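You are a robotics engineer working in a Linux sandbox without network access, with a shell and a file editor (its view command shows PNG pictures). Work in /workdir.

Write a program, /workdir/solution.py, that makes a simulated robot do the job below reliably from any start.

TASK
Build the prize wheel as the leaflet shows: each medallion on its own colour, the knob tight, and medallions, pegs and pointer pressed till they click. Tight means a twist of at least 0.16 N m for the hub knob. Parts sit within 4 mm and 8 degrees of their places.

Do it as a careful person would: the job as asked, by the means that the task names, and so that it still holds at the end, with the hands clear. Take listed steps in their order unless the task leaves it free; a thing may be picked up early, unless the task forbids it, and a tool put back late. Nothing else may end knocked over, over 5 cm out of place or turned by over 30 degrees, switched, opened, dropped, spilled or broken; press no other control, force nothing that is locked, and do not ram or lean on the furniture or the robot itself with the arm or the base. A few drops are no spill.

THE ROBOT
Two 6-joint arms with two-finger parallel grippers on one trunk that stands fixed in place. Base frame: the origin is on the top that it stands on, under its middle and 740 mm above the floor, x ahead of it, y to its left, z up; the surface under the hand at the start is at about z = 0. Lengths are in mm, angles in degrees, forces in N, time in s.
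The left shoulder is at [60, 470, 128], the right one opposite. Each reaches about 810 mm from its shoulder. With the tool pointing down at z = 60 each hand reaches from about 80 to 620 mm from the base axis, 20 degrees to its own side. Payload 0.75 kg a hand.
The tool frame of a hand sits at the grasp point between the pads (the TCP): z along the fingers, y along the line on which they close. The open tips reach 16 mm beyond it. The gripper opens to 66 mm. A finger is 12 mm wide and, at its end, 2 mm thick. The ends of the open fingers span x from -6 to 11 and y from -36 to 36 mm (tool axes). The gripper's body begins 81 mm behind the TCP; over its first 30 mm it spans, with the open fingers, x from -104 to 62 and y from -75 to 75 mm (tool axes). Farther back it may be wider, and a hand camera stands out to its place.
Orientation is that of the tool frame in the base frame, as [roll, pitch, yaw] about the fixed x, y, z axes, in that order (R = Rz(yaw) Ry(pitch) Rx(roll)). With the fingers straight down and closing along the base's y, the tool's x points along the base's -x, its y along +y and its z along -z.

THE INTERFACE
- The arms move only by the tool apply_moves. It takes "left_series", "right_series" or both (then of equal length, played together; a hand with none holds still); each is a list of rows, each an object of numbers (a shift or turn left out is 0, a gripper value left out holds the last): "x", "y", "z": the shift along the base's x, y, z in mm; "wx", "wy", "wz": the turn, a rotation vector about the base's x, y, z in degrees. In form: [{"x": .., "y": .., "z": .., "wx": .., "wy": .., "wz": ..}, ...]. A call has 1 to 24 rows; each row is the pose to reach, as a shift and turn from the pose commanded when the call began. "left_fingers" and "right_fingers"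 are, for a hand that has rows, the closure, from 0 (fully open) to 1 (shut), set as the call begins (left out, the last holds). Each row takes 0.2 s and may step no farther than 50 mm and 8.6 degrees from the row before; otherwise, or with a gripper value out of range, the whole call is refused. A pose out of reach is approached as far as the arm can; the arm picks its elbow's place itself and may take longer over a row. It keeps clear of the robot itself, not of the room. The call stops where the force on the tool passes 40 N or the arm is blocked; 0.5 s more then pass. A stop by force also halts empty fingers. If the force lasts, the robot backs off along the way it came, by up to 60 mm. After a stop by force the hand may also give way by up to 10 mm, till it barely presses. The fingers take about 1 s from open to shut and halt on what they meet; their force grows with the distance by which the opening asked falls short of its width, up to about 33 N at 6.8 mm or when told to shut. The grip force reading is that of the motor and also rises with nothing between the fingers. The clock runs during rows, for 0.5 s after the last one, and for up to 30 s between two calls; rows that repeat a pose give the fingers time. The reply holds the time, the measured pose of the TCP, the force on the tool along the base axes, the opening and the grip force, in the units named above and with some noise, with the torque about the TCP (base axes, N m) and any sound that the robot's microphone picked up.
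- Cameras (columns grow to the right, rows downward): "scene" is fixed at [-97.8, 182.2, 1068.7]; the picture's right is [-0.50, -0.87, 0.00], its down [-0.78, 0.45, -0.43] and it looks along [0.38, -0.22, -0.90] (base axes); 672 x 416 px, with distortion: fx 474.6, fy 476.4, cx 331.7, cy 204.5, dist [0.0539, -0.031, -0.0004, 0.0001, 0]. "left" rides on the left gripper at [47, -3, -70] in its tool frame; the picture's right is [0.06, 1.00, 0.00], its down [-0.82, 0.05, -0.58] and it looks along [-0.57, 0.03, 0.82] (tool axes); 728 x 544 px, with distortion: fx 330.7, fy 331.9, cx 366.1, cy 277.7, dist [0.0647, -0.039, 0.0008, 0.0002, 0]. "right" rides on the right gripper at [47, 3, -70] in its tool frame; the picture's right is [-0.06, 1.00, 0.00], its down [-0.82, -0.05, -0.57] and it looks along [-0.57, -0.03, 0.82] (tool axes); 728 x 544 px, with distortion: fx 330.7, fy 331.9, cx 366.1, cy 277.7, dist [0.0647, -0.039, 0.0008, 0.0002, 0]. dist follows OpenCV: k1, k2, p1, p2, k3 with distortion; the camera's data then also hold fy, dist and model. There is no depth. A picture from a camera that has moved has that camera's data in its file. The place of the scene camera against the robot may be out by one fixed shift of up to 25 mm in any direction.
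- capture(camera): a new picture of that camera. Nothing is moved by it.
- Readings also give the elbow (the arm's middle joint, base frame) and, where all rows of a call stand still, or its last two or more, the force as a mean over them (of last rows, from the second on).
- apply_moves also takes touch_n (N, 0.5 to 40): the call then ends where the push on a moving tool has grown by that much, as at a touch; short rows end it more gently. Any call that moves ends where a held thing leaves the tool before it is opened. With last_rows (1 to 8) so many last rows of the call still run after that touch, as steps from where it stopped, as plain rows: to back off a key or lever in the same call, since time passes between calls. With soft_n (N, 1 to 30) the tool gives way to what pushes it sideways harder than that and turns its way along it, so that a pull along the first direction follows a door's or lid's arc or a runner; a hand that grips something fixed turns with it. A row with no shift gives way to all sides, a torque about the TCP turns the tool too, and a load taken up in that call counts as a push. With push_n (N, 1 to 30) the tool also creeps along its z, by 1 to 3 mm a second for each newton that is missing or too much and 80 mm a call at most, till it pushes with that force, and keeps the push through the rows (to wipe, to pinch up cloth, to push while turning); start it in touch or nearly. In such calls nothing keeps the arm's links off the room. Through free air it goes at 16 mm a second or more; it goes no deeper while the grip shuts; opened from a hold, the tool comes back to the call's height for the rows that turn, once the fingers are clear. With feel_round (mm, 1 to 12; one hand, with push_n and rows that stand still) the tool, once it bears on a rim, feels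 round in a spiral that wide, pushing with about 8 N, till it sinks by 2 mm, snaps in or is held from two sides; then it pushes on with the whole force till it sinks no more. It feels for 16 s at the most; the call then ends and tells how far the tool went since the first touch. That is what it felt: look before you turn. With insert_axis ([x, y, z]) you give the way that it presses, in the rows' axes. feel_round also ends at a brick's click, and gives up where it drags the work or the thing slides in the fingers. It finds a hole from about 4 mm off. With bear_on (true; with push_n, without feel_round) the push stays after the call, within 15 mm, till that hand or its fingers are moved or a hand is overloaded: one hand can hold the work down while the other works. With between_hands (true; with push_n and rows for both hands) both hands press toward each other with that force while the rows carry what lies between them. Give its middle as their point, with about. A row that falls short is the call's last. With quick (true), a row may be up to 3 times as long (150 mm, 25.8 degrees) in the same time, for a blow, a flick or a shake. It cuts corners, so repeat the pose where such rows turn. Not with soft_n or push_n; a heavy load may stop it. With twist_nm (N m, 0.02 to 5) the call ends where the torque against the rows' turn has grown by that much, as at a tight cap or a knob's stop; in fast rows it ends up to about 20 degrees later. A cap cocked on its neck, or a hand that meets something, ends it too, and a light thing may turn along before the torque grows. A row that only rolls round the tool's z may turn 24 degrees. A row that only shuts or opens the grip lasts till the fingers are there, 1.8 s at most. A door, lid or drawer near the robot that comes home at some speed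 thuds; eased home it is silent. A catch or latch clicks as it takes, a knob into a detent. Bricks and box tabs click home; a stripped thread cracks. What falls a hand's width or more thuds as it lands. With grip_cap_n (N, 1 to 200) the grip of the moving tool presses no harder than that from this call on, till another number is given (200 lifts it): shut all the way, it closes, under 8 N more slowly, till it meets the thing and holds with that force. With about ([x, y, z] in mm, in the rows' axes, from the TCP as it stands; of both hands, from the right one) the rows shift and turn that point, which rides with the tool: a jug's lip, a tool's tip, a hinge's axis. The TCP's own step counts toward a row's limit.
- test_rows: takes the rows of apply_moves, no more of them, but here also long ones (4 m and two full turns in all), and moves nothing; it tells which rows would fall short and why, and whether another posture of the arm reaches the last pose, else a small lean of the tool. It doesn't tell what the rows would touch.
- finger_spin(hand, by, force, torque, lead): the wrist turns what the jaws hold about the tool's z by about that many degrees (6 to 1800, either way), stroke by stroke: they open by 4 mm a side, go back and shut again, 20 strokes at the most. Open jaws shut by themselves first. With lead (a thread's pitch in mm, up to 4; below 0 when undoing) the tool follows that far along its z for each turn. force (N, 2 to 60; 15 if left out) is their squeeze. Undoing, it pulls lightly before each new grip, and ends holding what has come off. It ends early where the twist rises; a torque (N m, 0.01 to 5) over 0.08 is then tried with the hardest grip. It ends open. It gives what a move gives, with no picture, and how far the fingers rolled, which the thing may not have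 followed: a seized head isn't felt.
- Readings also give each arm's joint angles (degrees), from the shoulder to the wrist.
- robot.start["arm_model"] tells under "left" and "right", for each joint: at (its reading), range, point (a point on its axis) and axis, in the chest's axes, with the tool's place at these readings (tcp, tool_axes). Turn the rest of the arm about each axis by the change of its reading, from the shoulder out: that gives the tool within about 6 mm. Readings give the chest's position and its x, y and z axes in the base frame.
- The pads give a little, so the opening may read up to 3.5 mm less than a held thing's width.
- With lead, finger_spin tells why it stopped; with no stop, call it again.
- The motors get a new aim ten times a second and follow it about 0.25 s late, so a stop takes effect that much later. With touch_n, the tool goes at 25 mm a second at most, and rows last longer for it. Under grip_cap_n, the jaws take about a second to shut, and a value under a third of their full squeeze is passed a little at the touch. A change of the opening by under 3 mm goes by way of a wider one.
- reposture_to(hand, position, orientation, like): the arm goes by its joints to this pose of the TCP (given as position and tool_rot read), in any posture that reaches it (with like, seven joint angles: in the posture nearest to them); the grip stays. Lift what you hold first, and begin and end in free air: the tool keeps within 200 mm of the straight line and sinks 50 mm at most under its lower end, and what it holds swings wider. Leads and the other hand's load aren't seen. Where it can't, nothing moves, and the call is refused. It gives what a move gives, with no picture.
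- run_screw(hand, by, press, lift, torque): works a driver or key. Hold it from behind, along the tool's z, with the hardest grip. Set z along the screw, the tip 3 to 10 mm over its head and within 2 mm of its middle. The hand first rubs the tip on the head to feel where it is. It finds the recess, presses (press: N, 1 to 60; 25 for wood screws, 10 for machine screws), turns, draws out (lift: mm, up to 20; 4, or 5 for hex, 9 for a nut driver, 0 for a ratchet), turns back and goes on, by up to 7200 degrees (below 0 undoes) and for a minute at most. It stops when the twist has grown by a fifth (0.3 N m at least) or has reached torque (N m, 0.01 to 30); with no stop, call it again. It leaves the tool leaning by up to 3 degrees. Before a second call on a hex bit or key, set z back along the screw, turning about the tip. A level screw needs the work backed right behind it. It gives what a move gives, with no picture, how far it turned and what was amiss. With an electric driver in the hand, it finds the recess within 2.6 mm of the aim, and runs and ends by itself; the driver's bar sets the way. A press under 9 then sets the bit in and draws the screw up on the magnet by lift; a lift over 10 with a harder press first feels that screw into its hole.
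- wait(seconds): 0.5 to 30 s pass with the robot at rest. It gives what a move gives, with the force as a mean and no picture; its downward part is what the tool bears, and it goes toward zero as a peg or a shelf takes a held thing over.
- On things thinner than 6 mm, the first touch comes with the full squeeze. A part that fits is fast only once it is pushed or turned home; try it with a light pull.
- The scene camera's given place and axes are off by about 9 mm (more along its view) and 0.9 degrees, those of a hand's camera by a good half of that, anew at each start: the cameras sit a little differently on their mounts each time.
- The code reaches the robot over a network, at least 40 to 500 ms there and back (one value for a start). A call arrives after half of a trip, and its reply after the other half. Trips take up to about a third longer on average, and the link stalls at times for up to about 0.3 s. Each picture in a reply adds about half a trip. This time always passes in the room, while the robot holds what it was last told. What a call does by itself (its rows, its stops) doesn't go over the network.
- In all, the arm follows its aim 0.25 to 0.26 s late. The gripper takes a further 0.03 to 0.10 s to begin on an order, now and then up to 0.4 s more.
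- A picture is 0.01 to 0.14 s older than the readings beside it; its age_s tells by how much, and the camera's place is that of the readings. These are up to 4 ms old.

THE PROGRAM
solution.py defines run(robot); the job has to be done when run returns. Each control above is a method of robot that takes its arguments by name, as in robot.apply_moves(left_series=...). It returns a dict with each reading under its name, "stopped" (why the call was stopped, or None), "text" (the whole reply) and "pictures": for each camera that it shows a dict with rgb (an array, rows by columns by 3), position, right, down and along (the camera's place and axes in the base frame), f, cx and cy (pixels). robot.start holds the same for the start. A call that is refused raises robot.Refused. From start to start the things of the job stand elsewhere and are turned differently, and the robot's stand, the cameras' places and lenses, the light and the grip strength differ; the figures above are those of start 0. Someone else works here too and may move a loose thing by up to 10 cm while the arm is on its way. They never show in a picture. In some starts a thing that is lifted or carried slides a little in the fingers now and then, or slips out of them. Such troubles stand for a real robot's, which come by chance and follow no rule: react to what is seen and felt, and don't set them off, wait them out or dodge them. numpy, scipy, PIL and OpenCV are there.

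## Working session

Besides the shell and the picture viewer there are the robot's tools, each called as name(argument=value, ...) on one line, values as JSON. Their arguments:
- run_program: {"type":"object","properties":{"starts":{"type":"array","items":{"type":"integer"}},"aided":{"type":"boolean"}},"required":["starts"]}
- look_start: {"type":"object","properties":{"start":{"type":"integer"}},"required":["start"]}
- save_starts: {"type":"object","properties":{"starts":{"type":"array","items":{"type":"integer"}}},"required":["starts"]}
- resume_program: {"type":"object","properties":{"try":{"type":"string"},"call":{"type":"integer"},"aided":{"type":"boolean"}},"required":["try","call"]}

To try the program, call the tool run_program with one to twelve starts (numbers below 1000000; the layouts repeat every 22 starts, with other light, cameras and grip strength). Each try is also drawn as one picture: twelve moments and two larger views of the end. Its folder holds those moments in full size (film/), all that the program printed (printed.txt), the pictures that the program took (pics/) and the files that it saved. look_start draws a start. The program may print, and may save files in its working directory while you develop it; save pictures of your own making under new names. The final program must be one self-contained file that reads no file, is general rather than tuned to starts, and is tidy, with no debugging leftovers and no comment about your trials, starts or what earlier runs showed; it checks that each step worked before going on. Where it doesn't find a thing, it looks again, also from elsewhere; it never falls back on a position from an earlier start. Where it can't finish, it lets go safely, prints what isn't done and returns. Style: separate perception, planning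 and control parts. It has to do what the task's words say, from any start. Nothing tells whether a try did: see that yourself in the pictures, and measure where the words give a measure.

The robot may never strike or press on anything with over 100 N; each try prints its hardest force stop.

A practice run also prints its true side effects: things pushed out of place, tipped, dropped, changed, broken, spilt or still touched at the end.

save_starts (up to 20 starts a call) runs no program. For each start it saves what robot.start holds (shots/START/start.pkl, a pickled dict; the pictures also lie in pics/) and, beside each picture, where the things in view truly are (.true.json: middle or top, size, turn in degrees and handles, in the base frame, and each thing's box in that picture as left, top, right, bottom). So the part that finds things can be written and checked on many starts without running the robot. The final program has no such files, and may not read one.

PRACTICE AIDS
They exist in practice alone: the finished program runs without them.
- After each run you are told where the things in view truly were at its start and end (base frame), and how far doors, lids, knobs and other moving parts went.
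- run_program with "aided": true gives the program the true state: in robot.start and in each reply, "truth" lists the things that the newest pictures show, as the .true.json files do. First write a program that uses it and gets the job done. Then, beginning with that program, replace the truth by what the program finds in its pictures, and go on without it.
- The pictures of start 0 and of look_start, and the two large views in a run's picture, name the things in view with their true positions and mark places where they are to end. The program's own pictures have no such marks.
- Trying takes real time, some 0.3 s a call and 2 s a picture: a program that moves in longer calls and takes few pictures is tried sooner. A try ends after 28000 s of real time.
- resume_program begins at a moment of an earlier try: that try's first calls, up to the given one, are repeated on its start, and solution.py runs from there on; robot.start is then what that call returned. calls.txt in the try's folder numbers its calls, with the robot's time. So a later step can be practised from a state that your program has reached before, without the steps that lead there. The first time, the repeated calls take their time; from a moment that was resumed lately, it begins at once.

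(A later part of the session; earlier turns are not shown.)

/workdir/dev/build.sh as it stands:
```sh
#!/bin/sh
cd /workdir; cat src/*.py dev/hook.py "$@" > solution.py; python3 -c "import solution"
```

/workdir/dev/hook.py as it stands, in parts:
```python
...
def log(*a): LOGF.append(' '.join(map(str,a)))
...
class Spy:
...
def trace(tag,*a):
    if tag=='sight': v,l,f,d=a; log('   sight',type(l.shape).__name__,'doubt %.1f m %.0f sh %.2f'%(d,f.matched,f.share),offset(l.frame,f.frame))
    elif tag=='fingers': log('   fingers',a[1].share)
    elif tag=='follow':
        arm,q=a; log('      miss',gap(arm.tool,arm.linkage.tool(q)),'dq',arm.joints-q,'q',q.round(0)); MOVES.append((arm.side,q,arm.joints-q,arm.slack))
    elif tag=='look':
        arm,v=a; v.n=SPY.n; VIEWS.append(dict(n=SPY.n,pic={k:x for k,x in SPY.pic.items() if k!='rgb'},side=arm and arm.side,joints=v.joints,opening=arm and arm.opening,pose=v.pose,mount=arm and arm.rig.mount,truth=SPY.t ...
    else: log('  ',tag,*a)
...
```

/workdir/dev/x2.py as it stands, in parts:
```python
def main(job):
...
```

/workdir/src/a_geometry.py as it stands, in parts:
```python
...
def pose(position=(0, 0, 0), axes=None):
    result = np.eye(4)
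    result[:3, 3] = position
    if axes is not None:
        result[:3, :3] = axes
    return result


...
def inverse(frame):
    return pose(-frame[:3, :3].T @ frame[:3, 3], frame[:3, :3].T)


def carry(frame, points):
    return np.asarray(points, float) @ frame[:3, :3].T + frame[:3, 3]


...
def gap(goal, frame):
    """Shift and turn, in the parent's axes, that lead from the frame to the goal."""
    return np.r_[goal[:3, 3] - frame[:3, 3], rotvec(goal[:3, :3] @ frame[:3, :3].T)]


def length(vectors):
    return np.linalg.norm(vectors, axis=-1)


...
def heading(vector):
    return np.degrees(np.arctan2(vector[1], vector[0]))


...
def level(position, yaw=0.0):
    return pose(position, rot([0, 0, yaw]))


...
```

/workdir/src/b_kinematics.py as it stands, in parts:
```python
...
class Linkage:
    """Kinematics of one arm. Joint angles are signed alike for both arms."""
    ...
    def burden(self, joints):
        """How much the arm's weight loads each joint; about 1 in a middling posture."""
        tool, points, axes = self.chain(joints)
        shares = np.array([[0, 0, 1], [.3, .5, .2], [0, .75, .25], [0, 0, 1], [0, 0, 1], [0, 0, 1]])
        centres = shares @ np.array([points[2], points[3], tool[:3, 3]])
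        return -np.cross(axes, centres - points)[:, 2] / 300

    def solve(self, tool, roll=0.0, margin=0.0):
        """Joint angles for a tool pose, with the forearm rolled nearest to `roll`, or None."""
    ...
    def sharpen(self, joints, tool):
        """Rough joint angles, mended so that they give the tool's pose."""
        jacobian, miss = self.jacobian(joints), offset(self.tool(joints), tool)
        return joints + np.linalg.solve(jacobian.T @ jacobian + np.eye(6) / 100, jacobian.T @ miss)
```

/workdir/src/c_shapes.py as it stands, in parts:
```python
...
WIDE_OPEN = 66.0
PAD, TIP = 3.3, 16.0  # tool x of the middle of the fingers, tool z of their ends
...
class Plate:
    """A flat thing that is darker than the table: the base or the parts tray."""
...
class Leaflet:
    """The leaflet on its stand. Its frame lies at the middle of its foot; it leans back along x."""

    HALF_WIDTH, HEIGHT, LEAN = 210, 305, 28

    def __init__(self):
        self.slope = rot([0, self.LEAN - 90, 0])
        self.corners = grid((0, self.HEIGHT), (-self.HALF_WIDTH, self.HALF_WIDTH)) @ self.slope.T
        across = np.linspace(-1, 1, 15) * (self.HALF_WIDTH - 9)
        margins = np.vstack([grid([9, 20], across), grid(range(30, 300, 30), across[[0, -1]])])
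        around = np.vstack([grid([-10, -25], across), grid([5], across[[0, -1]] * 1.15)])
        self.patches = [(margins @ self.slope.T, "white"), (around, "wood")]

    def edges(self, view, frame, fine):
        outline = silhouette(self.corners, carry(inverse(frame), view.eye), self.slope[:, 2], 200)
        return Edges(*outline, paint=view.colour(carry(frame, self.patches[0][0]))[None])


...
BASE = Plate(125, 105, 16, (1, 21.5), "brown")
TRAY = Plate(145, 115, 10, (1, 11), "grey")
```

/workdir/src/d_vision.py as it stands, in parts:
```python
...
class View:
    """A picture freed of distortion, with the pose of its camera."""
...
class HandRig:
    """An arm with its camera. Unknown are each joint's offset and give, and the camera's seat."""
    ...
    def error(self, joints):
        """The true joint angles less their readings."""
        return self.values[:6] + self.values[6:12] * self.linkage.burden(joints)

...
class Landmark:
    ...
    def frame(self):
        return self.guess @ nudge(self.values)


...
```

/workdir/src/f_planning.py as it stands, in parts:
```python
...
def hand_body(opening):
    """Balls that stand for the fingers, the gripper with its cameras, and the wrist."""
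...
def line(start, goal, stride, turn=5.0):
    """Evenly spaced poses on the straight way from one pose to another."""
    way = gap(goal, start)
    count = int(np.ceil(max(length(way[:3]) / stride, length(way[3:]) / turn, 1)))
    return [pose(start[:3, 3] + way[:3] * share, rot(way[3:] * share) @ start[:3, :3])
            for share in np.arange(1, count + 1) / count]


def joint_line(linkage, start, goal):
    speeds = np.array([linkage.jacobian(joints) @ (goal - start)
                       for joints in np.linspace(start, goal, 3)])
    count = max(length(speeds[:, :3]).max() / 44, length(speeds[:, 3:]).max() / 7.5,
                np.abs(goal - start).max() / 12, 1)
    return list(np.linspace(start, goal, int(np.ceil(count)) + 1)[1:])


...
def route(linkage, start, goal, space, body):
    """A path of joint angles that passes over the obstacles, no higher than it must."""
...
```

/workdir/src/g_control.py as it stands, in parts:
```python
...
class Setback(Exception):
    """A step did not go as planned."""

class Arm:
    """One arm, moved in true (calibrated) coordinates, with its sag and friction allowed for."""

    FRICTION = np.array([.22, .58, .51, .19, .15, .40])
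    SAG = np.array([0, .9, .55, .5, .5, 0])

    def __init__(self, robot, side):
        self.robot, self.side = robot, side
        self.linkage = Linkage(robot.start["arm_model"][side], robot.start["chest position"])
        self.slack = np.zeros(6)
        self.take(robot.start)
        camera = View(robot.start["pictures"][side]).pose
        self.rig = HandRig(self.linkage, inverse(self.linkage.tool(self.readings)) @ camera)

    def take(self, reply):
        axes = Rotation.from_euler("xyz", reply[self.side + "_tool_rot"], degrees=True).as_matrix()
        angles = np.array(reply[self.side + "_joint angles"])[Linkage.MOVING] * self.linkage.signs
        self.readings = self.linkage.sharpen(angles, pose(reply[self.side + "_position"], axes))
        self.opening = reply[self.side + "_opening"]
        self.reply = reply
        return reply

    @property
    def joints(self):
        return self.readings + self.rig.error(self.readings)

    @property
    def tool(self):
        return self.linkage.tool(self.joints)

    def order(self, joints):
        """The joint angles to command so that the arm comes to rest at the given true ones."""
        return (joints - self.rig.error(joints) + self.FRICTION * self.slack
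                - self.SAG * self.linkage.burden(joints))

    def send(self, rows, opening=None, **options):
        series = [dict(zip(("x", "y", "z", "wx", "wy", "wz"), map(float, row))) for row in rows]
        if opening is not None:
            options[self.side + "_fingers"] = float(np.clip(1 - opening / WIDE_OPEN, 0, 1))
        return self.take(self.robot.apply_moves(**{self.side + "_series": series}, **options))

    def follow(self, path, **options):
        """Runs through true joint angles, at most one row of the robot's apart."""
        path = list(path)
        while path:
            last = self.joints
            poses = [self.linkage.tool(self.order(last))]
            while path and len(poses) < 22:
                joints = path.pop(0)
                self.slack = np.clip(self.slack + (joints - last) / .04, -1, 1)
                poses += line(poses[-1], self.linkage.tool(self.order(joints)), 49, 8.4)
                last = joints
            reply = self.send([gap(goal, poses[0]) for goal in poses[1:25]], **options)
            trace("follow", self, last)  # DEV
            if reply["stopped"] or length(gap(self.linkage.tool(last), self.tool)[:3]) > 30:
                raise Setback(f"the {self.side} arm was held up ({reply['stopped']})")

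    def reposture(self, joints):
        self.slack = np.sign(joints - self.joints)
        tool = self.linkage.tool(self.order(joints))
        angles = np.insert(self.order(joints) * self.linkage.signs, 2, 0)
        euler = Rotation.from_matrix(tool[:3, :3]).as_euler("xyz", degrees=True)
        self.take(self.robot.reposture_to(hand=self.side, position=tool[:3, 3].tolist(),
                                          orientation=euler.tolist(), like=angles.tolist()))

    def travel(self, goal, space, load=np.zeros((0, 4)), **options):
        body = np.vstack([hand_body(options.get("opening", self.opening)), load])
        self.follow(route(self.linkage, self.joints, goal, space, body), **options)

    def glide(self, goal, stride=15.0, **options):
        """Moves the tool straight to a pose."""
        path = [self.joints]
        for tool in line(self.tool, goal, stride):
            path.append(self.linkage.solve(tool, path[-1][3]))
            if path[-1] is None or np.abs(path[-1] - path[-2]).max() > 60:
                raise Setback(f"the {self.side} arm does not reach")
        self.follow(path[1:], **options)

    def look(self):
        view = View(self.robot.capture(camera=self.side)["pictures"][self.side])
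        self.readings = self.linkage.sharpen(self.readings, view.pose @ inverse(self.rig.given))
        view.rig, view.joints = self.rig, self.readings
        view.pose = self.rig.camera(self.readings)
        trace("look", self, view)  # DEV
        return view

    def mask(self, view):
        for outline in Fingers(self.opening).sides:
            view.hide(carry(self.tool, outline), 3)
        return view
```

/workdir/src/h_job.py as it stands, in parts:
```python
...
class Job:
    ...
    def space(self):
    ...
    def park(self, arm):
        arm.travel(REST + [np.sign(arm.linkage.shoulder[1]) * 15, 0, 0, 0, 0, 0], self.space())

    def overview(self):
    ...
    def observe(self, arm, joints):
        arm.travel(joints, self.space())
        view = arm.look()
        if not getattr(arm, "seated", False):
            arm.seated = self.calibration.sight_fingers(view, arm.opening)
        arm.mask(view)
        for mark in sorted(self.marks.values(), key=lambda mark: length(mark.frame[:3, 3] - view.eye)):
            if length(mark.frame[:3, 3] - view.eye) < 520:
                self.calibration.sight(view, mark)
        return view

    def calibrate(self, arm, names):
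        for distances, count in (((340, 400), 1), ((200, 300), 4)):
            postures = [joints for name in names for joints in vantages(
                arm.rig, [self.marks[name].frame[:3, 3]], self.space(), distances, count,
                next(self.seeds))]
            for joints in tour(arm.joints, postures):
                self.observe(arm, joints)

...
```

```bash
cd /workdir && cat dev/hook.py dev/env.py dev/x1.py
```

```text
# ---------------- DEV ----------------
import pickle, time, os, traceback
np.set_printoptions(suppress=True,precision=2,linewidth=220)
LOGF=[]; VIEWS=[]; MOVES=[]; T0=time.time()
def log(*a): LOGF.append(' '.join(map(str,a)))
STD=('clock','left_','right_','chest','left joints','right joints')
class Spy:
    def __init__(s,robot): s.r=robot; s.start=robot.start; s.Refused=robot.Refused; s.n=0; s.truth=robot.start.get('truth'); s.t=0
    def __getattr__(s,k):
        def f(**a):
            t=time.time(); s.n+=1; r=getattr(s.r,k)(**a); s.t+=time.time()-t
            if r.get('truth'): s.truth=r['truth']
            if k=='capture': s.pic=r['pictures'][a['camera']]; log(f'#{s.n} capture',a['camera']); return r
            side=a.get('hand') or ('left' if 'left_series' in a else 'right')
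            o={x:(np.round(y,2).tolist() if not isinstance(y,str) else y) for x,y in a.items() if 'series' not in x}
            ex=[l for l in r['text'].split('\n') if l and not l.startswith(STD)]
            if side+'_position' in r: log(f'#{s.n}',k,side,len(a.get(side+'_series',[])),o,'t',r['clock'],np.array(r[side+'_position']),'f',np.array(r[side+'_wrist_force']),'tq',np.array(r[side+'_torque']),'op',r[side+'_opening'],r[side+'_grip_force'],r['stopped'] or '',ex or '')
            else: log(f'#{s.n}',k,r['text'])
            return r
        return f
def trace(tag,*a):
    if tag=='sight': v,l,f,d=a; log('   sight',type(l.shape).__name__,'doubt %.1f m %.0f sh %.2f'%(d,f.matched,f.share),offset(l.frame,f.frame))
    elif tag=='fingers': log('   fingers',a[1].share)
    elif tag=='follow':
        arm,q=a; log('      miss',gap(arm.tool,arm.linkage.tool(q)),'dq',arm.joints-q,'q',q.round(0)); MOVES.append((arm.side,q,arm.joints-q,arm.slack))
    elif tag=='look':
        arm,v=a; v.n=SPY.n; VIEWS.append(dict(n=SPY.n,pic={k:x for k,x in SPY.pic.items() if k!='rgb'},side=arm and arm.side,joints=v.joints,opening=arm and arm.opening,pose=v.pose,mount=arm and arm.rig.mount,truth=SPY.truth,slack=arm and arm.slack))
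    else: log('  ',tag,*a)
def run(robot):
    global SPY,job
    SPY=Spy(robot); job=None
    try: job=Job(SPY); main(job)
    except Exception: log(traceback.format_exc()); print(traceback.format_exc()[-600:])
    finally:
        print('calls',SPY.n,'real %.0f robot %.0f'%(time.time()-T0,SPY.t))
        open('log.txt','w').write('\n'.join(LOGF))
        pickle.dump(dict(views=VIEWS,moves=MOVES,start={k:v for k,v in robot.start.items() if k!='pictures'},rigs={a.side:(a.rig.given,a.rig.values) for a in job.arms},marks={k:m.frame for k,m in job.marks.items()}),open('log.pkl','wb'))
import os
os.environ['OMP_NUM_THREADS']=os.environ['OPENBLAS_NUM_THREADS']='1'
import glob,pickle,time,json,sys
for _f in sorted(glob.glob('/workdir/src/*.py')): exec(compile(open(_f).read(),_f,'exec'))
np.set_printoptions(suppress=True,precision=2,linewidth=200)
def dots(im,px,sc,col=(0,255,255),rad=1):
    for u in px:
        if abs(u).max()<2000: cv2.circle(im,tuple(np.round(((u+.5)*sc-.5)*8).astype(int).tolist()),int(8*rad),col,-1,cv2.LINE_AA,3)
    return im
def draw(v,Ps,sc=1,im=None,col=(0,255,255),rad=1):
    if im is None: im=cv2.resize(v.rgb[:,:,::-1],None,fx=sc,fy=sc,interpolation=cv2.INTER_CUBIC if sc>1 else cv2.INTER_AREA)
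    return dots(im,v.project(Ps),sc,col,rad)
def sheet(ims,cols,name='out/a.png'):
    ims=list(ims)
    while len(ims)%cols: ims.append(ims[0]*0)
    cv2.imwrite(name,np.vstack([np.hstack(ims[i:i+cols]) for i in range(0,len(ims),cols)]))
def trace(*a): pass
class Rec:
    def __init__(s,d):
        s.d=d; s.D=D=pickle.load(open(d+'/log.pkl','rb')); st=D['start']; s.marks=D['marks']; s.rigs={}
        for k,(g,v) in D['rigs'].items(): s.rigs[k]=HandRig(Linkage(st['arm_model'][k],st['chest position']),g); s.rigs[k].values[:len(v)]=v
        s.meta=D['views']; F=sorted([f for f in glob.glob(d+'/pics/*.png')],key=lambda f:int(os.path.basename(f).split('_')[0]))
        if len(F)-len(s.meta) not in (0,3): print('pics',len(F),'meta',len(s.meta))
        for m,f in zip(s.meta,F[-len(s.meta):] if len(F)>=len(s.meta) else F[3:]): m['file']=f
    def view(s,m,final=True):
        if not isinstance(m,dict): m=[x for x in s.meta if x['n']==m][0]
        v=View(dict(m['pic'],rgb=cv2.imread(m['file'])[:,:,::-1].copy())); v.m=m; raw=v.pose; v.pose=m['pose']; v.n=m['n']
        if m['side']:
            v.rig=s.rigs[m['side']]; v.joints=m['joints']=v.rig.linkage.sharpen(m['joints'],raw@inverse(v.rig.given))
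            if final: v.pose=v.rig.camera(v.joints)
            for o in Fingers(m['opening']).sides: v.hide(carry(v.pose@inverse(v.rig.mount),o),3)
        return v
    def truth(s):
        T=[]
        for m in s.meta:
            for t in m['truth'] or []:
                if not any(t['name']==u['name'] and length(np.subtract(t['centre'],u['centre']))<4 for u in T): T.append(t)
        return T
def main(job):
    print(os.path.exists('/workdir/dev/x1.py'),os.cpu_count())
    job.overview()
    job.calibrate(job.left,['wheel','base']); job.park(job.left)
    job.calibrate(job.right,['tray','base']); log('SURVEY'); job.survey()
    for a in job.arms: log(a.rig.values.reshape(3,6))
    for k,m in job.marks.items(): log(k,m.frame[:3,3],heading(m.frame[:,0]))
```

View /workdir/start0/pics/000_scene.png

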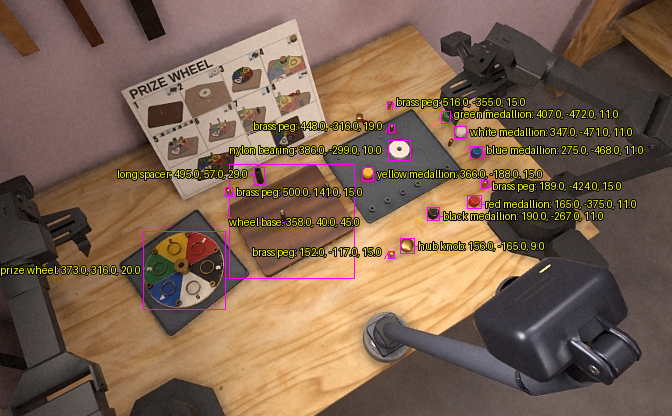

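```bash
cd /workdir && ls start0 start0/pics out runs/003_start0 runs/003_start0/pics | head -150; cat dev/x2.py; cat dev/mo.py
```

```text
out:
a.png
b.png
bundle.pkl
c.png
m0.png
m1.png
m2.png
m3.png
rposes.pkl
wposes.pkl

runs/003_start0:
calls.txt
film
film.png
pics
printed.txt
solution.py

runs/003_start0/pics:
000_left.json
000_left.png
000_right.json
000_right.png
000_scene.json
000_scene.png
002_left.json
002_left.png
004_left.json
004_left.png
007_left.json
007_left.png
010_left.json
010_left.png
013_left.json
013_left.png
015_left.json
015_left.png
017_left.json
017_left.png
020_left.json
020_left.png
024_right.json
024_right.png
026_right.json
026_right.png
030_right.json
030_right.png
032_right.json
032_right.png
035_right.json
035_right.png
038_right.json
038_right.png
041_right.json
041_right.png
044_right.json
044_right.png

start0:
pics

start0/pics:
000_left.json
000_left.png
000_right.json
000_right.png
000_scene.json
000_scene.png
def main(job):
    a=job.right; K=a.linkage; q0=K.solve(pose((330,-60,130),hand_axes(57,12)))
    job.park(job.left); a.reposture(q0); c0=a.order(q0); cur=[c0]; rng=np.random.default_rng(0); F=a.FRICTION
    def go(qs):
        o=K.tool(cur[0]); a.send([gap(K.tool(q),o) for q in qs]); cur[0]=qs[-1]
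    def alt(hi,lo,n,rep,s=1): return [c0+F*[1,1,s,1,1,1]*x*(-1)**i for i,x in enumerate(np.linspace(hi,lo,n)) for _ in range(rep)]+[c0]
    V={'plain':[c0]*3,'opp 1:3-1x12':alt(3,1,12,1,-1),'opp 1:2-.8x12':alt(2,.8,12,1,-1),'1:2.2-.9x18':alt(2.2,.9,18,1),'1:2-1x6':alt(2,1,6,1),'2:1.6-.7x9':alt(1.6,.7,9,2),'2:1.3-.9x5':alt(1.3,.9,5,2)}
    for k,rows in V.items():
        E=[]
        for i in range(8):
            d=rng.choice([-1,1],6)*rng.uniform(1,1.6,6) if i%2==0 else -d
            go([c0+d]*2+[c0+d*.5,c0]+rows); E.append(np.r_[a.readings-c0,gap(K.tool(a.readings),K.tool(c0))[:3]])
        log('R',k,np.mean(E,0)[:6],np.std(E,0))
    for sg in (1,-1):
        go(alt(2.2,.9,18,1)); r0=a.readings
        for x in (.75,1,1.25,1.5,1.75,2,2.5,3):
            go([c0+F*x*sg]*2); log('R step',x*sg,(a.readings-r0)/F)
    go(alt(2.2,.9,18,1))
    for x in (1,1.3,1.6,1.6,2,2,2.5,3,-1.3,-1.6,-2,-2.5,-3):
        r=a.readings; c=c0+r-r0; go([c,c+F*x,c]); log('R pulse',x,(a.readings-r)/F)
import sys,cv2,numpy as np,glob,os
# mo.py out cols scale rot files...
out,cols,sc,rot=sys.argv[1],int(sys.argv[2]),float(sys.argv[3]),int(sys.argv[4])
ims=[]
for f in sys.argv[5:]:
    crop=None
    if ':' in f: f,c=f.split(':'); crop=list(map(int,c.split(',')))
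    im=cv2.imread(f)
    if crop: im=im[crop[1]:crop[3],crop[0]:crop[2]]
    if rot: im=im[::-1,::-1]
    im=cv2.resize(im,None,fx=sc,fy=sc,interpolation=cv2.INTER_CUBIC if sc>1 else cv2.INTER_AREA)
    cv2.putText(im,os.path.basename(f)[:-4],(4,14),0,0.45,(0,255,255),1)
    ims.append(im)
h=max(i.shape[0] for i in ims); w=max(i.shape[1] for i in ims)
ims=[cv2.copyMakeBorder(i,0,h-i.shape[0],0,w-i.shape[1],cv2.BORDER_CONSTANT) for i in ims]
while len(ims)%cols: ims.append(ims[0]*0)
cv2.imwrite(out,np.vstack([np.hstack(ims[i:i+cols]) for i in range(0,len(ims),cols)]))
```

```bash
cd /workdir && P=runs/003_start0/pics; python3 dev/mo.py out/a.png 4 0.55 0 $P/002_left.png $P/004_left.png $P/007_left.png $P/010_left.png $P/013_left.png $P/015_left.png $P/017_left.png $P/020_left.png $P/024_right.png $P/026_right.png $P/030_right.png $P/032_right.png $P/035_right.png $P/038_right.png $P/041_right.png $P/044_right.png
```

```text
(no output)
```

View /workdir/out/a.png

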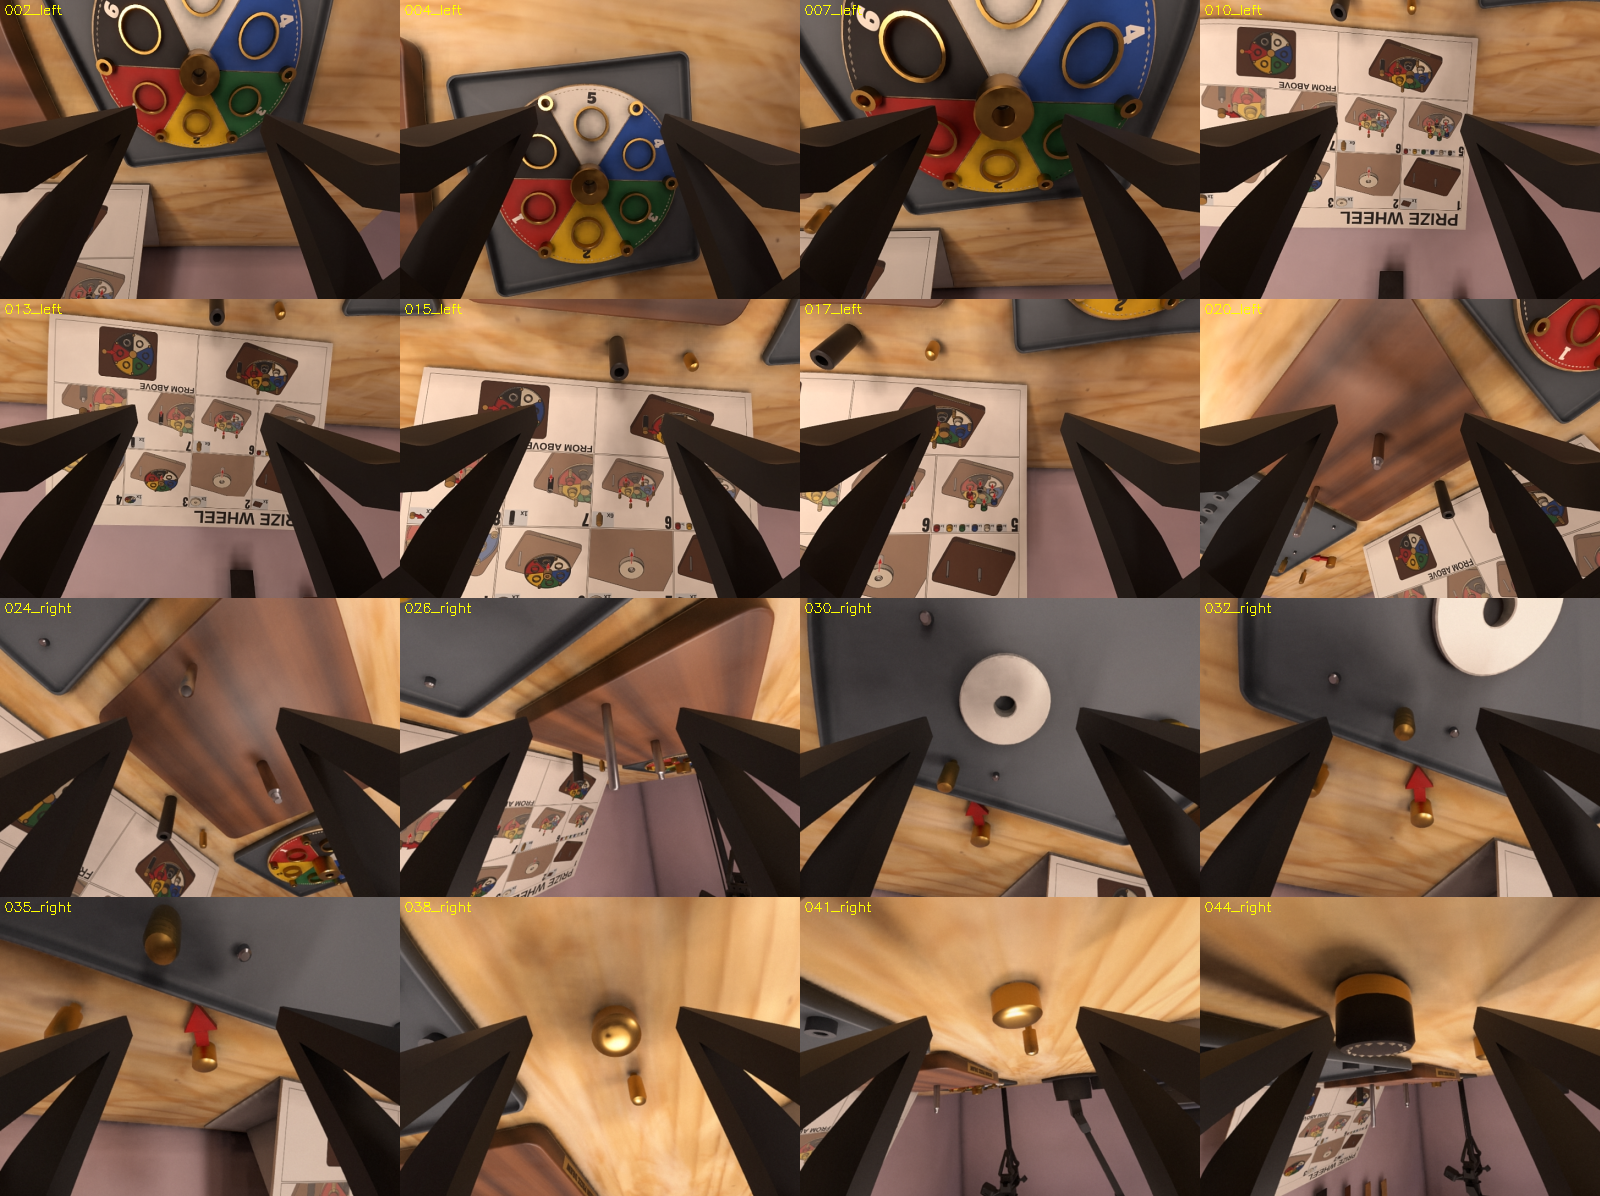

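```bash
cd /workdir && python3 - <<'E'
import re
s=open('src/g_control.py').read()
a=s.index('class Arm:'); b=s.index('    def look(self):')
new='''class Arm:
    """One arm, moved in true (calibrated) coordinates, with its sag and friction allowed for."""

    FRICTION = np.array([.22, .58, .51, .19, .15, .40])
    SAG = np.array([0, .9, .55, .5, .5, 0])

    def __init__(self, robot, side):
        self.robot, self.side = robot, side
        self.linkage = Linkage(robot.start["arm_model"][side], robot.start["chest position"])
        self.take(robot.start)
        camera = View(robot.start["pictures"][side]).pose
        self.rig = HandRig(self.linkage, inverse(self.linkage.tool(self.readings)) @ camera)
        self.command = self.order(self.joints)

    def take(self, reply):
        axes = Rotation.from_euler("xyz", reply[self.side + "_tool_rot"], degrees=True).as_matrix()
        angles = np.array(reply[self.side + "_joint angles"])[Linkage.MOVING] * self.linkage.signs
        self.readings = self.linkage.sharpen(angles, pose(reply[self.side + "_position"], axes))
        self.opening = reply[self.side + "_opening"]
        self.reply = reply
        return reply

    @property
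    def joints(self):
        return self.readings + self.rig.error(self.readings)

    @property
    def tool(self):
        return self.linkage.tool(self.joints)

    def order(self, joints):
        """The joint angles to command so that the arm balances at the given true ones."""
        return joints - self.rig.error(joints) - self.SAG * self.linkage.burden(joints)

    def posture(self, tool):
        joints = self.linkage.solve(tool, self.joints[3])
        if joints is None:
            raise Setback(f"the {self.side} arm does not reach")
        return joints

    def play(self, orders, opening=None, **options):
        """One call of the robot, through commanded joint angles."""
        origin = self.linkage.tool(self.command)
        options[self.side + "_series"] = [
            dict(zip(("x", "y", "z", "wx", "wy", "wz"), gap(self.linkage.tool(q), origin).tolist()))
            for q in orders]
        if opening is not None:
            options[self.side + "_fingers"] = float(np.clip(1 - opening / WIDE_OPEN, 0, 1))
        reply = self.take(self.robot.apply_moves(**options))
        self.command = self.order(self.joints) if reply["stopped"] else orders[-1]
        return reply

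    def follow(self, path, **options):
        """Runs through true joint angles, leading each joint by its friction."""
        orders, lead, last = [self.command], np.zeros(6), self.joints
        for joints in path:
            lead, last = np.clip(lead + (joints - last) / .04, -1, 1), joints
            orders += joint_line(self.linkage, orders[-1], self.order(joints) + self.FRICTION * lead,
                                 48.5, 8.3)
        for first in range(1, len(orders), 24):
            reply = self.play(orders[first:first + 24], **options)
            lag = gap(self.linkage.tool(self.command), self.linkage.tool(self.order(self.joints)))
            if reply["stopped"] or length(lag[:3]) > 35:
                self.command = self.order(self.joints)
                raise Setback(f"the {self.side} arm was held up ({reply['stopped']})")
        trace("follow", self, last)  # DEV

    def shake(self, order, **options):
        """Commands joint angles with a fading tremor, which frees the joints from their friction."""
        tremor = np.array([2, -1.8, 1.6, -1.4, 1.2, -1, 0])[:, None] * self.FRICTION
        return self.play(joint_line(self.linkage, self.command, order, 12, 3) + list(order + tremor),
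                         **options)

    def settle(self, goal, tolerance, point=(PAD, 0, TIP), tries=8):
        """Brings a point of the tool to rest within a tolerance of where it is in a nearby pose."""
        joints = self.posture(goal)
        for attempt in range(tries):
            self.shake(self.order(joints))
            self.command = self.command + (self.joints - joints) / min(attempt + 1, 3)
            miss = carry(self.tool, point) - carry(goal, point)
            trace("settle", miss)  # DEV
            if length(miss * [1, 1, .4]) < tolerance * (1 + attempt / tries):
                break

    def reposture(self, joints):
        tool = self.linkage.tool(self.order(joints))
        angles = np.insert(self.order(joints) * self.linkage.signs, 2, 0)
        euler = Rotation.from_matrix(tool[:3, :3]).as_euler("xyz", degrees=True)
        self.take(self.robot.reposture_to(hand=self.side, position=tool[:3, 3].tolist(),
                                          orientation=euler.tolist(), like=angles.tolist()))
        self.command = self.order(joints)

    def travel(self, goal, space, load=np.zeros((0, 4)), **options):
        body = np.vstack([hand_body(options.get("opening", self.opening)), load])
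        self.follow(route(self.linkage, self.joints, goal, space, body), **options)

    def glide(self, goal, stride=15.0, **options):
        """Moves the tool straight to a pose."""
        self.follow([self.posture(tool) for tool in line(self.tool, goal, stride)], **options)

'''
open('src/g_control.py','w').write(s[:a]+new+s[b:])
s=open('src/f_planning.py').read()
s=s.replace('def joint_line(linkage, start, goal):','def joint_line(linkage, start, goal, stride=42.0, turn=7.0):').replace('.max() / 44, length(speeds[:, 3:]).max() / 7.5,','.max() / stride, length(speeds[:, 3:]).max() / turn,').replace('np.abs(goal - start).max() / 12, 1)','np.abs(goal - start).max() / (1.7 * turn), 1)')
open('src/f_planning.py','w').write(s)
s=open('dev/hook.py').read()
s=s.replace('''def run(robot):
    global SPY,job
    SPY=Spy(robot); job=None
    try: job=Job(SPY); main(job)''','''RESUME=None
class _P(pickle.Pickler):
    def persistent_id(s,o):
        if isinstance(o,Spy): return 'SPY'
        return s.names.get(id(o))
class _U(pickle.Unpickler):
    def persistent_load(s,n): return eval(n,globals())
def checkpoint(job,name=''):
    G=globals(); me=Job.__module__
    with open(f'ck{SPY.n}.pkl','wb') as f:
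        p=_P(f); p.names={id(v):k for k,v in G.items() if k not in('job','SPY') and ((isinstance(v,type) or callable(v)) and getattr(v,'__module__',0)==me or type(v).__module__==me)}
        for k,v in G.items():
            if isinstance(v,dict) and k.isupper():
                for kk,vv in v.items():
                    if type(vv).__module__==me: p.names[id(vv)]=f'{k}[{kk!r}]'
        p.dump((job,SPY.all,SPY.start0))
    log('CHECKPOINT',SPY.n,name)
def run(robot):
    global SPY,job
    SPY=Spy(robot); job=None
    try:
        if RESUME:
            job,SPY.all,SPY.start0=_U(open('/workdir/runs/%s/ck%d.pkl'%RESUME,'rb')).load(); SPY.n=RESUME[1]
        else: job=Job(SPY)
        main(job)''')
s=s.replace("s.t=0\n","s.t=0; s.all=list(s.truth or []); s.start0={k:v for k,v in robot.start.items() if k!='pictures'}\n",1)
s=s.replace("start={k:v for k,v in robot.start.items() if k!='pictures'},rigs","start=SPY.start0,rigs")
open('dev/hook.py','w').write(s)
E
python3 - <<'E'
import pickle,json
d=pickle.load(open('/workdir/shots/0/start.pkl','rb'))
print(d.keys()); print(d['arm_model']['right'])
import glob
for f in glob.glob('/workdir/shots/0/pics/*.true.json'):
    t=json.load(open(f)); print(f)
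    for x in (t if isinstance(t,list) else t['things']): print({k:v for k,v in x.items() if k!='box'})
E
tail -30 runs/009_start5/calls.txt | cut -c1-200 | head -8
```

```text
dict_keys(['stopped', 'text', 'clock', 'left_position', 'left_tool_rot', 'left_wrist_force', 'left_torque', 'left_opening', 'left_grip_force', 'left_joint angles', 'left_elbow', 'right_position', 'right_tool_rot', 'right_wrist_force', 'right_torque', 'right_opening', 'right_grip_force', 'right_joint angles', 'right_elbow', 'chest position', 'chest axes', 'pictures', 'arm_model'])
{'at': [27.16, -21.29, 0.0, 106.47, 0.04, 95.76, 26.98], 'range': [[-175.0, 175.0], [-104.0, 70.0], [0.0, 0.0], [2.0, 178.0], [-175.0, 175.0], [-105.0, 126.0], [-175.0, 175.0]], 'point': [[60.0, -470.0, -48.0], [60.0, -470.0, 0.0], [60.0, -470.0, 0.0], [12.5, -494.4, 301.2], [189.8, -403.4, 318.0], [278.4, -357.9, 326.4], [276.9, -358.6, 221.7]], 'axis': [[0.0, 0.0, 1.0], [-0.4565, 0.8897, 0.0], [0.0, 0.0, 0.0], [-0.4565, 0.8897, 0.0], [0.8866, 0.4549, 0.084], [-0.4566, 0.8897, 0.0008], [-0.015, -0.0068, -0.9999]], 'slides': [False, False, False, False, False, False, False], 'tcp': [275.5, -359.3, 126.7], 'tool_axes': [[-0.9999, -0.0024, 0.0142], [-0.0025, 1.0, -0.0068], [-0.0142, -0.0068, -0.9999]]}
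/workdir/shots/0/pics/000_scene.true.json
{'name': 'wheel base', 'centre': [358.0, 40.0, 45.0], 'size': [250.0, 210.0, 91.0], 'yaw': -90.0, 'tilt': 0, 'foot_top_z': [0.0, 91.0]}
{'name': 'nylon bearing', 'centre': [386.0, -299.0, 10.0], 'size': [54.0, 54.0, 12.0], 'yaw': 112.0, 'tilt': 0, 'foot_top_z': [4.0, 16.0]}
{'name': 'prize wheel', 'centre': [373.0, 316.0, 20.0], 'size': [184.0, 184.0, 32.0], 'yaw': -60.0, 'tilt': 0, 'foot_top_z': [4.0, 36.0]}
{'name': 'long spacer', 'centre': [495.0, 57.0, 29.0], 'size': [18.0, 18.0, 58.0], 'yaw': -103.0, 'tilt': 0, 'foot_top_z': [0.0, 58.0]}
{'name': 'red medallion', 'centre': [165.0, -375.0, 11.0], 'size': [27.0, 27.0, 21.0], 'yaw': -103.0, 'tilt': 0, 'foot_top_z': [0.0, 21.0]}
{'name': 'yellow medallion', 'centre': [366.0, -188.0, 15.0], 'size': [27.0, 27.0, 21.0], 'yaw': -4.0, 'tilt': 0, 'foot_top_z': [4.0, 25.0]}
{'name': 'green medallion', 'centre': [407.0, -472.0, 11.0], 'size': [27.0, 27.0, 21.0], 'yaw': 142.0, 'tilt': 0, 'foot_top_z': [0.0, 21.0]}
{'name': 'blue medallion', 'centre': [275.0, -468.0, 11.0], 'size': [27.0, 27.0, 21.0], 'yaw': 102.0, 'tilt': 0, 'foot_top_z': [0.0, 21.0]}
{'name': 'white medallion', 'centre': [347.0, -471.0, 11.0], 'size': [27.0, 27.0, 21.0], 'yaw': -126.0, 'tilt': 0, 'foot_top_z': [0.0, 21.0]}
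{'name': 'hub knob', 'centre': [156.0, -165.0, 9.0], 'size': [32.0, 32.0, 18.0], 'yaw': -68.0, 'tilt': 0, 'foot_top_z': [0.0, 18.0]}
{'name': 'black medallion', 'centre': [190.0, -267.0, 11.0], 'size': [27.0, 27.0, 21.0], 'yaw': 89.0, 'tilt': 0, 'foot_top_z': [0.0, 21.0]}
{'name': 'brass peg', 'centre': [500.0, 141.0, 15.0], 'size': [12.0, 12.0, 30.0], 'yaw': -75.0, 'tilt': 0, 'foot_top_z': [0.0, 30.0]}
{'name': 'brass peg', 'centre': [189.0, -424.0, 15.0], 'size': [12.0, 12.0, 30.0], 'yaw': -10.0, 'tilt': 0, 'foot_top_z': [0.0, 30.0]}
{'name': 'brass peg', 'centre': [152.0, -117.0, 15.0], 'size': [12.0, 12.0, 30.0], 'yaw': 141.0, 'tilt': 0, 'foot_top_z': [0.0, 30.0]}
{'name': 'brass peg', 'centre': [448.0, -316.0, 19.0], 'size': [12.0, 12.0, 30.0], 'yaw': 136.0, 'tilt': 0, 'foot_top_z': [4.0, 34.0]}
{'name': 'brass peg', 'centre': [516.0, -355.0, 15.0], 'size': [12.0, 12.0, 30.0], 'yaw': -59.0, 'tilt': 0, 'foot_top_z': [0.0, 30.0]}
/workdir/shots/0/pics/000_right.true.json
{'name': 'wheel base', 'centre': [358.0, 40.0, 45.0], 'size': [250.0, 210.0, 91.0], 'yaw': -90.0, 'tilt': 0, 'foot_top_z': [0.0, 91.0]}
{'name': 'nylon bearing', 'centre': [386.0, -299.0, 10.0], 'size': [54.0, 54.0, 12.0], 'yaw': 112.0, 'tilt': 0, 'foot_top_z': [4.0, 16.0]}
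{'name': 'prize wheel', 'centre': [373.0, 316.0, 20.0], 'size': [184.0, 184.0, 32.0], 'yaw': -60.0, 'tilt': 0, 'foot_top_z': [4.0, 36.0]}
{'name': 'long spacer', 'centre': [495.0, 57.0, 29.0], 'size': [18.0, 18.0, 58.0], 'yaw': -103.0, 'tilt': 0, 'foot_top_z': [0.0, 58.0]}
{'name': 'red medallion', 'centre': [165.0, -375.0, 11.0], 'size': [27.0, 27.0, 21.0], 'yaw': -103.0, 'tilt': 0, 'foot_top_z': [0.0, 21.0]}
{'name': 'yellow medallion', 'centre': [366.0, -188.0, 15.0], 'size': [27.0, 27.0, 21.0], 'yaw': -4.0, 'tilt': 0, 'foot_top_z': [4.0, 25.0]}
{'name': 'green medallion', 'centre': [407.0, -472.0, 11.0], 'size': [27.0, 27.0, 21.0], 'yaw': 142.0, 'tilt': 0, 'foot_top_z': [0.0, 21.0]}
{'name': 'blue medallion', 'centre': [275.0, -468.0, 11.0], 'size': [27.0, 27.0, 21.0], 'yaw': 102.0, 'tilt': 0, 'foot_top_z': [0.0, 21.0]}
{'name': 'white medallion', 'centre': [347.0, -471.0, 11.0], 'size': [27.0, 27.0, 21.0], 'yaw': -126.0, 'tilt': 0, 'foot_top_z': [0.0, 21.0]}
{'name': 'hub knob', 'centre': [156.0, -165.0, 9.0], 'size': [32.0, 32.0, 18.0], 'yaw': -68.0, 'tilt': 0, 'foot_top_z': [0.0, 18.0]}
{'name': 'black medallion', 'centre': [190.0, -267.0, 11.0], 'size': [27.0, 27.0, 21.0], 'yaw': 89.0, 'tilt': 0, 'foot_top_z': [0.0, 21.0]}
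{'name': 'brass peg', 'centre': [500.0, 141.0, 15.0], 'size': [12.0, 12.0, 30.0], 'yaw': -75.0, 'tilt': 0, 'foot_top_z': [0.0, 30.0]}
{'name': 'brass peg', 'centre': [189.0, -424.0, 15.0], 'size': [12.0, 12.0, 30.0], 'yaw': -10.0, 'tilt': 0, 'foot_top_z': [0.0, 30.0]}
{'name': 'brass peg', 'centre': [152.0, -117.0, 15.0], 'size': [12.0, 12.0, 30.0], 'yaw': 141.0, 'tilt': 0, 'foot_top_z': [0.0, 30.0]}
{'name': 'brass peg', 'centre': [448.0, -316.0, 19.0], 'size': [12.0, 12.0, 30.0], 'yaw': 136.0, 'tilt': 0, 'foot_top_z': [4.0, 34.0]}
{'name': 'brass peg', 'centre': [516.0, -355.0, 15.0], 'size': [12.0, 12.0, 30.0], 'yaw': -59.0, 'tilt': 0, 'foot_top_z': [0.0, 30.0]}
/workdir/shots/0/pics/000_left.true.json
{'name': 'wheel base', 'centre': [358.0, 40.0, 45.0], 'size': [250.0, 210.0, 91.0], 'yaw': -90.0, 'tilt': 0, 'foot_top_z': [0.0, 91.0]}
{'name': 'nylon bearing', 'centre': [386.0, -299.0, 10.0], 'size': [54.0, 54.0, 12.0], 'yaw': 112.0, 'tilt': 0, 'foot_top_z': [4.0, 16.0]}
{'name': 'prize wheel', 'centre': [373.0, 316.0, 20.0], 'size': [184.0, 184.0, 32.0], 'yaw': -60.0, 'tilt': 0, 'foot_top_z': [4.0, 36.0]}
{'name': 'long spacer', 'centre': [495.0, 57.0, 29.0], 'size': [18.0, 18.0, 58.0], 'yaw': -103.0, 'tilt': 0, 'foot_top_z': [0.0, 58.0]}
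{'name': 'red medallion', 'centre': [165.0, -375.0, 11.0], 'size': [27.0, 27.0, 21.0], 'yaw': -103.0, 'tilt': 0, 'foot_top_z': [0.0, 21.0]}
{'name': 'yellow medallion', 'centre': [366.0, -188.0, 15.0], 'size': [27.0, 27.0, 21.0], 'yaw': -4.0, 'tilt': 0, 'foot_top_z': [4.0, 25.0]}
{'name': 'green medallion', 'centre': [407.0, -472.0, 11.0], 'size': [27.0, 27.0, 21.0], 'yaw': 142.0, 'tilt': 0, 'foot_top_z': [0.0, 21.0]}
{'name': 'blue medallion', 'centre': [275.0, -468.0, 11.0], 'size': [27.0, 27.0, 21.0], 'yaw': 102.0, 'tilt': 0, 'foot_top_z': [0.0, 21.0]}
{'name': 'white medallion', 'centre': [347.0, -471.0, 11.0], 'size': [27.0, 27.0, 21.0], 'yaw': -126.0, 'tilt': 0, 'foot_top_z': [0.0, 21.0]}
{'name': 'hub knob', 'centre': [156.0, -165.0, 9.0], 'size': [32.0, 32.0, 18.0], 'yaw': -68.0, 'tilt': 0, 'foot_top_z': [0.0, 18.0]}
{'name': 'black medallion', 'centre': [190.0, -267.0, 11.0], 'size': [27.0, 27.0, 21.0], 'yaw': 89.0, 'tilt': 0, 'foot_top_z': [0.0, 21.0]}
{'name': 'brass peg', 'centre': [500.0, 141.0, 15.0], 'size': [12.0, 12.0, 30.0], 'yaw': -75.0, 'tilt': 0, 'foot_top_z': [0.0, 30.0]}
{'name': 'brass peg', 'centre': [189.0, -424.0, 15.0], 'size': [12.0, 12.0, 30.0], 'yaw': -10.0, 'tilt': 0, 'foot_top_z': [0.0, 30.0]}
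{'name': 'brass peg', 'centre': [152.0, -117.0, 15.0], 'size': [12.0, 12.0, 30.0], 'yaw': 141.0, 'tilt': 0, 'foot_top_z': [0.0, 30.0]}
{'name': 'brass peg', 'centre': [448.0, -316.0, 19.0], 'size': [12.0, 12.0, 30.0], 'yaw': 136.0, 'tilt': 0, 'foot_top_z': [4.0, 34.0]}
{'name': 'brass peg', 'centre': [516.0, -355.0, 15.0], 'size': [12.0, 12.0, 30.0], 'yaw': -59.0, 'tilt': 0, 'foot_top_z': [0.0, 30.0]}
61 226.0 s apply_moves
62 227.0 s apply_moves
63 227.9 s apply_moves
64 228.9 s apply_moves
65 229.9 s apply_moves
66 230.9 s apply_moves
67 231.9 s apply_moves
68 236.3 s apply_moves
```

```bash
cd /workdir && python3 - <<'E'
s=open('src/h_job.py').read()
s=s.replace("        arm.travel(joints, self.space())\n        view = arm.look()","        arm.travel(joints, self.space())\n        arm.shake(arm.order(joints))\n        arm.command = arm.order(arm.joints)\n        view = arm.look()")
open('src/h_job.py','w').write(s)
s=open('dev/hook.py').read()
s=s.replace("MOVES.append((arm.side,q,arm.joints-q,arm.slack))","MOVES.append((arm.side,q,arm.joints-q))").replace(",slack=arm and arm.slack","")
open('dev/hook.py','w').write(s)
s=open('src/c_shapes.py').read()
s=s.replace("Plate(145, 115, 10, (1, 11), \"grey\")","Plate(144, 114, 8.5, (1, 12), \"grey\")").replace("210, 305, 28","210, 300, 30")
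open('src/c_shapes.py','w').write(s)
E
cat > dev/x3.py <<'E'
def main(job):
    job.overview()
    job.calibrate(job.left,['wheel','base']); job.park(job.left)
    job.calibrate(job.right,['tray','base'])
    for n,t in (('base','wheel base'),('wheel','prize wheel')):
        T=[x for x in SPY.all if x['name']==t][0]; m=job.marks[n]
        log(n,m.frame[:3,3],heading(m.frame[:,0]),T)
        m.guess=level([*T['centre'][:2],m.guess[2,3]],heading(m.frame[:,0])); m.values[:]=0; m.deviations[:2]=.3
    job.calibration.solve(); job.calibration.solve()
    for a in job.arms: log(a.rig.values.reshape(3,6))
    for k,m in job.marks.items(): log(k,m.frame[:3,3],heading(m.frame[:,0]))
    checkpoint(job)
E
dev/build.sh dev/x3.py
```

```text
(no output)
```

run_program(starts=[0,5], aided=true)

```text
start 0: the program ran to its end; ended at 128 s after 64 calls; force stops 0; side effects: none; picture: runs/010_start0/film.png
truly, at the start (base frame, mm): wheel base middle [358.0, 40.0, 45.0], turned -90.0 degrees; nylon bearing middle [386.0, -299.0, 10.0], turned 112.0 degrees; prize wheel middle [373.0, 316.0, 20.0], turned -60.0 degrees; long spacer middle [495.0, 57.0, 29.0], turned -103.0 degrees; red medallion middle [165.0, -375.0, 11.0], turned -103.0 degrees; yellow medallion middle [366.0, -188.0, 15.0], turned -4.0 degrees; green medallion middle [407.0, -472.0, 11.0], turned 142.0 degrees; blue medallion middle [275.0, -468.0, 11.0], turned 102.0 degrees; white medallion middle [347.0, -471.0, 11.0], turned -126.0 degrees; hub knob middle [156.0, -165.0, 9.0], turned -68.0 degrees; black medallion middle [190.0, -267.0, 11.0], turned 89.0 degrees; brass peg middle [500.0, 141.0, 15.0], turned -75.0 degrees; brass peg middle [189.0, -424.0, 15.0],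 turned -10.0 degrees; brass peg middle [152.0, -117.0, 15.0], turned 141.0 degrees; brass peg middle [448.0, -316.0, 19.0], turned 136.0 degrees; brass peg middle [516.0, -355.0, 15.0], turned -59.0 degrees
truly, at the end (base frame, mm): wheel base middle [358.0, 40.0, 45.0], turned -90.0 degrees; nylon bearing middle [386.0, -299.0, 10.0], turned 112.0 degrees; prize wheel middle [373.0, 316.0, 20.0], turned -60.0 degrees; long spacer middle [495.0, 57.0, 29.0], turned -103.0 degrees; red medallion middle [165.0, -375.0, 11.0], turned -103.0 degrees; yellow medallion middle [366.0, -188.0, 15.0], turned -4.0 degrees; blue medallion middle [275.0, -468.0, 11.0], turned 102.0 degrees; white medallion middle [347.0, -471.0, 11.0], turned -126.0 degrees; hub knob middle [156.0, -165.0, 9.0], turned -68.0 degrees; black medallion middle [190.0, -267.0, 11.0], turned 89.0 degrees; brass peg middle [500.0, 141.0, 15.0], turned -75.0 degrees; brass peg middle [189.0, -424.0, 15.0], turned -10.0 degrees; brass peg middle [152.0, -117.0, 15.0], turned 141.0 degrees; brass peg middle [516.0, -355.0, 15.0], turned -59.0 degrees; brass peg middle [332.0, -425.0, 15.0], turned 98.0 degrees; red pointer middle [509.0, -274.0, 10.0], turned 30.0 degrees
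calls 64 real 91 robot 84

start 5: the program ran to its end; ended at 112 s after 64 calls; force stops 0; side effects: none; picture: runs/010_start5/film.png
truly, at the start (base frame, mm): wheel base middle [308.0, 90.0, 45.0], turned -90.0 degrees; nylon bearing middle [328.0, -412.0, 6.0], turned 49.0 degrees; prize wheel middle [324.0, 401.0, 20.0], turned -67.0 degrees; long spacer middle [274.0, -215.0, 33.0], turned -10.0 degrees; red medallion middle [276.0, -120.0, 15.0], turned 20.0 degrees; yellow medallion middle [482.0, -236.0, 11.0], turned 26.0 degrees; green medallion middle [134.0, -96.0, 11.0], turned -98.0 degrees; blue medallion middle [171.0, -349.0, 11.0], turned -51.0 degrees; white medallion middle [289.0, -169.0, 15.0], turned 162.0 degrees; hub knob middle [391.0, -130.0, 13.0], turned -30.0 degrees; black medallion middle [471.0, -143.0, 11.0], turned -140.0 degrees; brass peg middle [136.0, -221.0, 15.0], turned 109.0 degrees; brass peg middle [216.0, -210.0, 10.0], turned 149.0 degrees; brass peg middle [311.0, -253.0, 19.0], turned 61.0 degrees; brass peg middle [283.0, -295.0, 19.0], turned 86.0 degrees; brass peg middle [141.0, -290.0, 15.0], turned -33.0 degrees
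truly, at the end (base frame, mm): wheel base middle [308.0, 90.0, 45.0], turned -90.0 degrees; nylon bearing middle [328.0, -412.0, 6.0], turned 49.0 degrees; prize wheel middle [324.0, 401.0, 20.0], turned -67.0 degrees; long spacer middle [274.0, -215.0, 33.0], turned -10.0 degrees; red medallion middle [276.0, -120.0, 15.0], turned 20.0 degrees; yellow medallion middle [482.0, -236.0, 11.0], turned 26.0 degrees; green medallion middle [134.0, -96.0, 11.0], turned -98.0 degrees; blue medallion middle [171.0, -349.0, 11.0], turned -51.0 degrees; white medallion middle [289.0, -169.0, 15.0], turned 162.0 degrees; hub knob middle [391.0, -130.0, 13.0], turned -30.0 degrees; black medallion middle [471.0, -143.0, 11.0], turned -140.0 degrees; brass peg middle [136.0, -221.0, 15.0], turned 109.0 degrees; brass peg middle [216.0, -210.0, 10.0], turned 149.0 degrees; brass peg middle [311.0, -253.0, 19.0], turned 61.0 degrees; brass peg middle [283.0, -295.0, 19.0], turned 86.0 degrees; brass peg middle [141.0, -290.0, 15.0], turned -33.0 degrees
calls 64 real 87 robot 79
```

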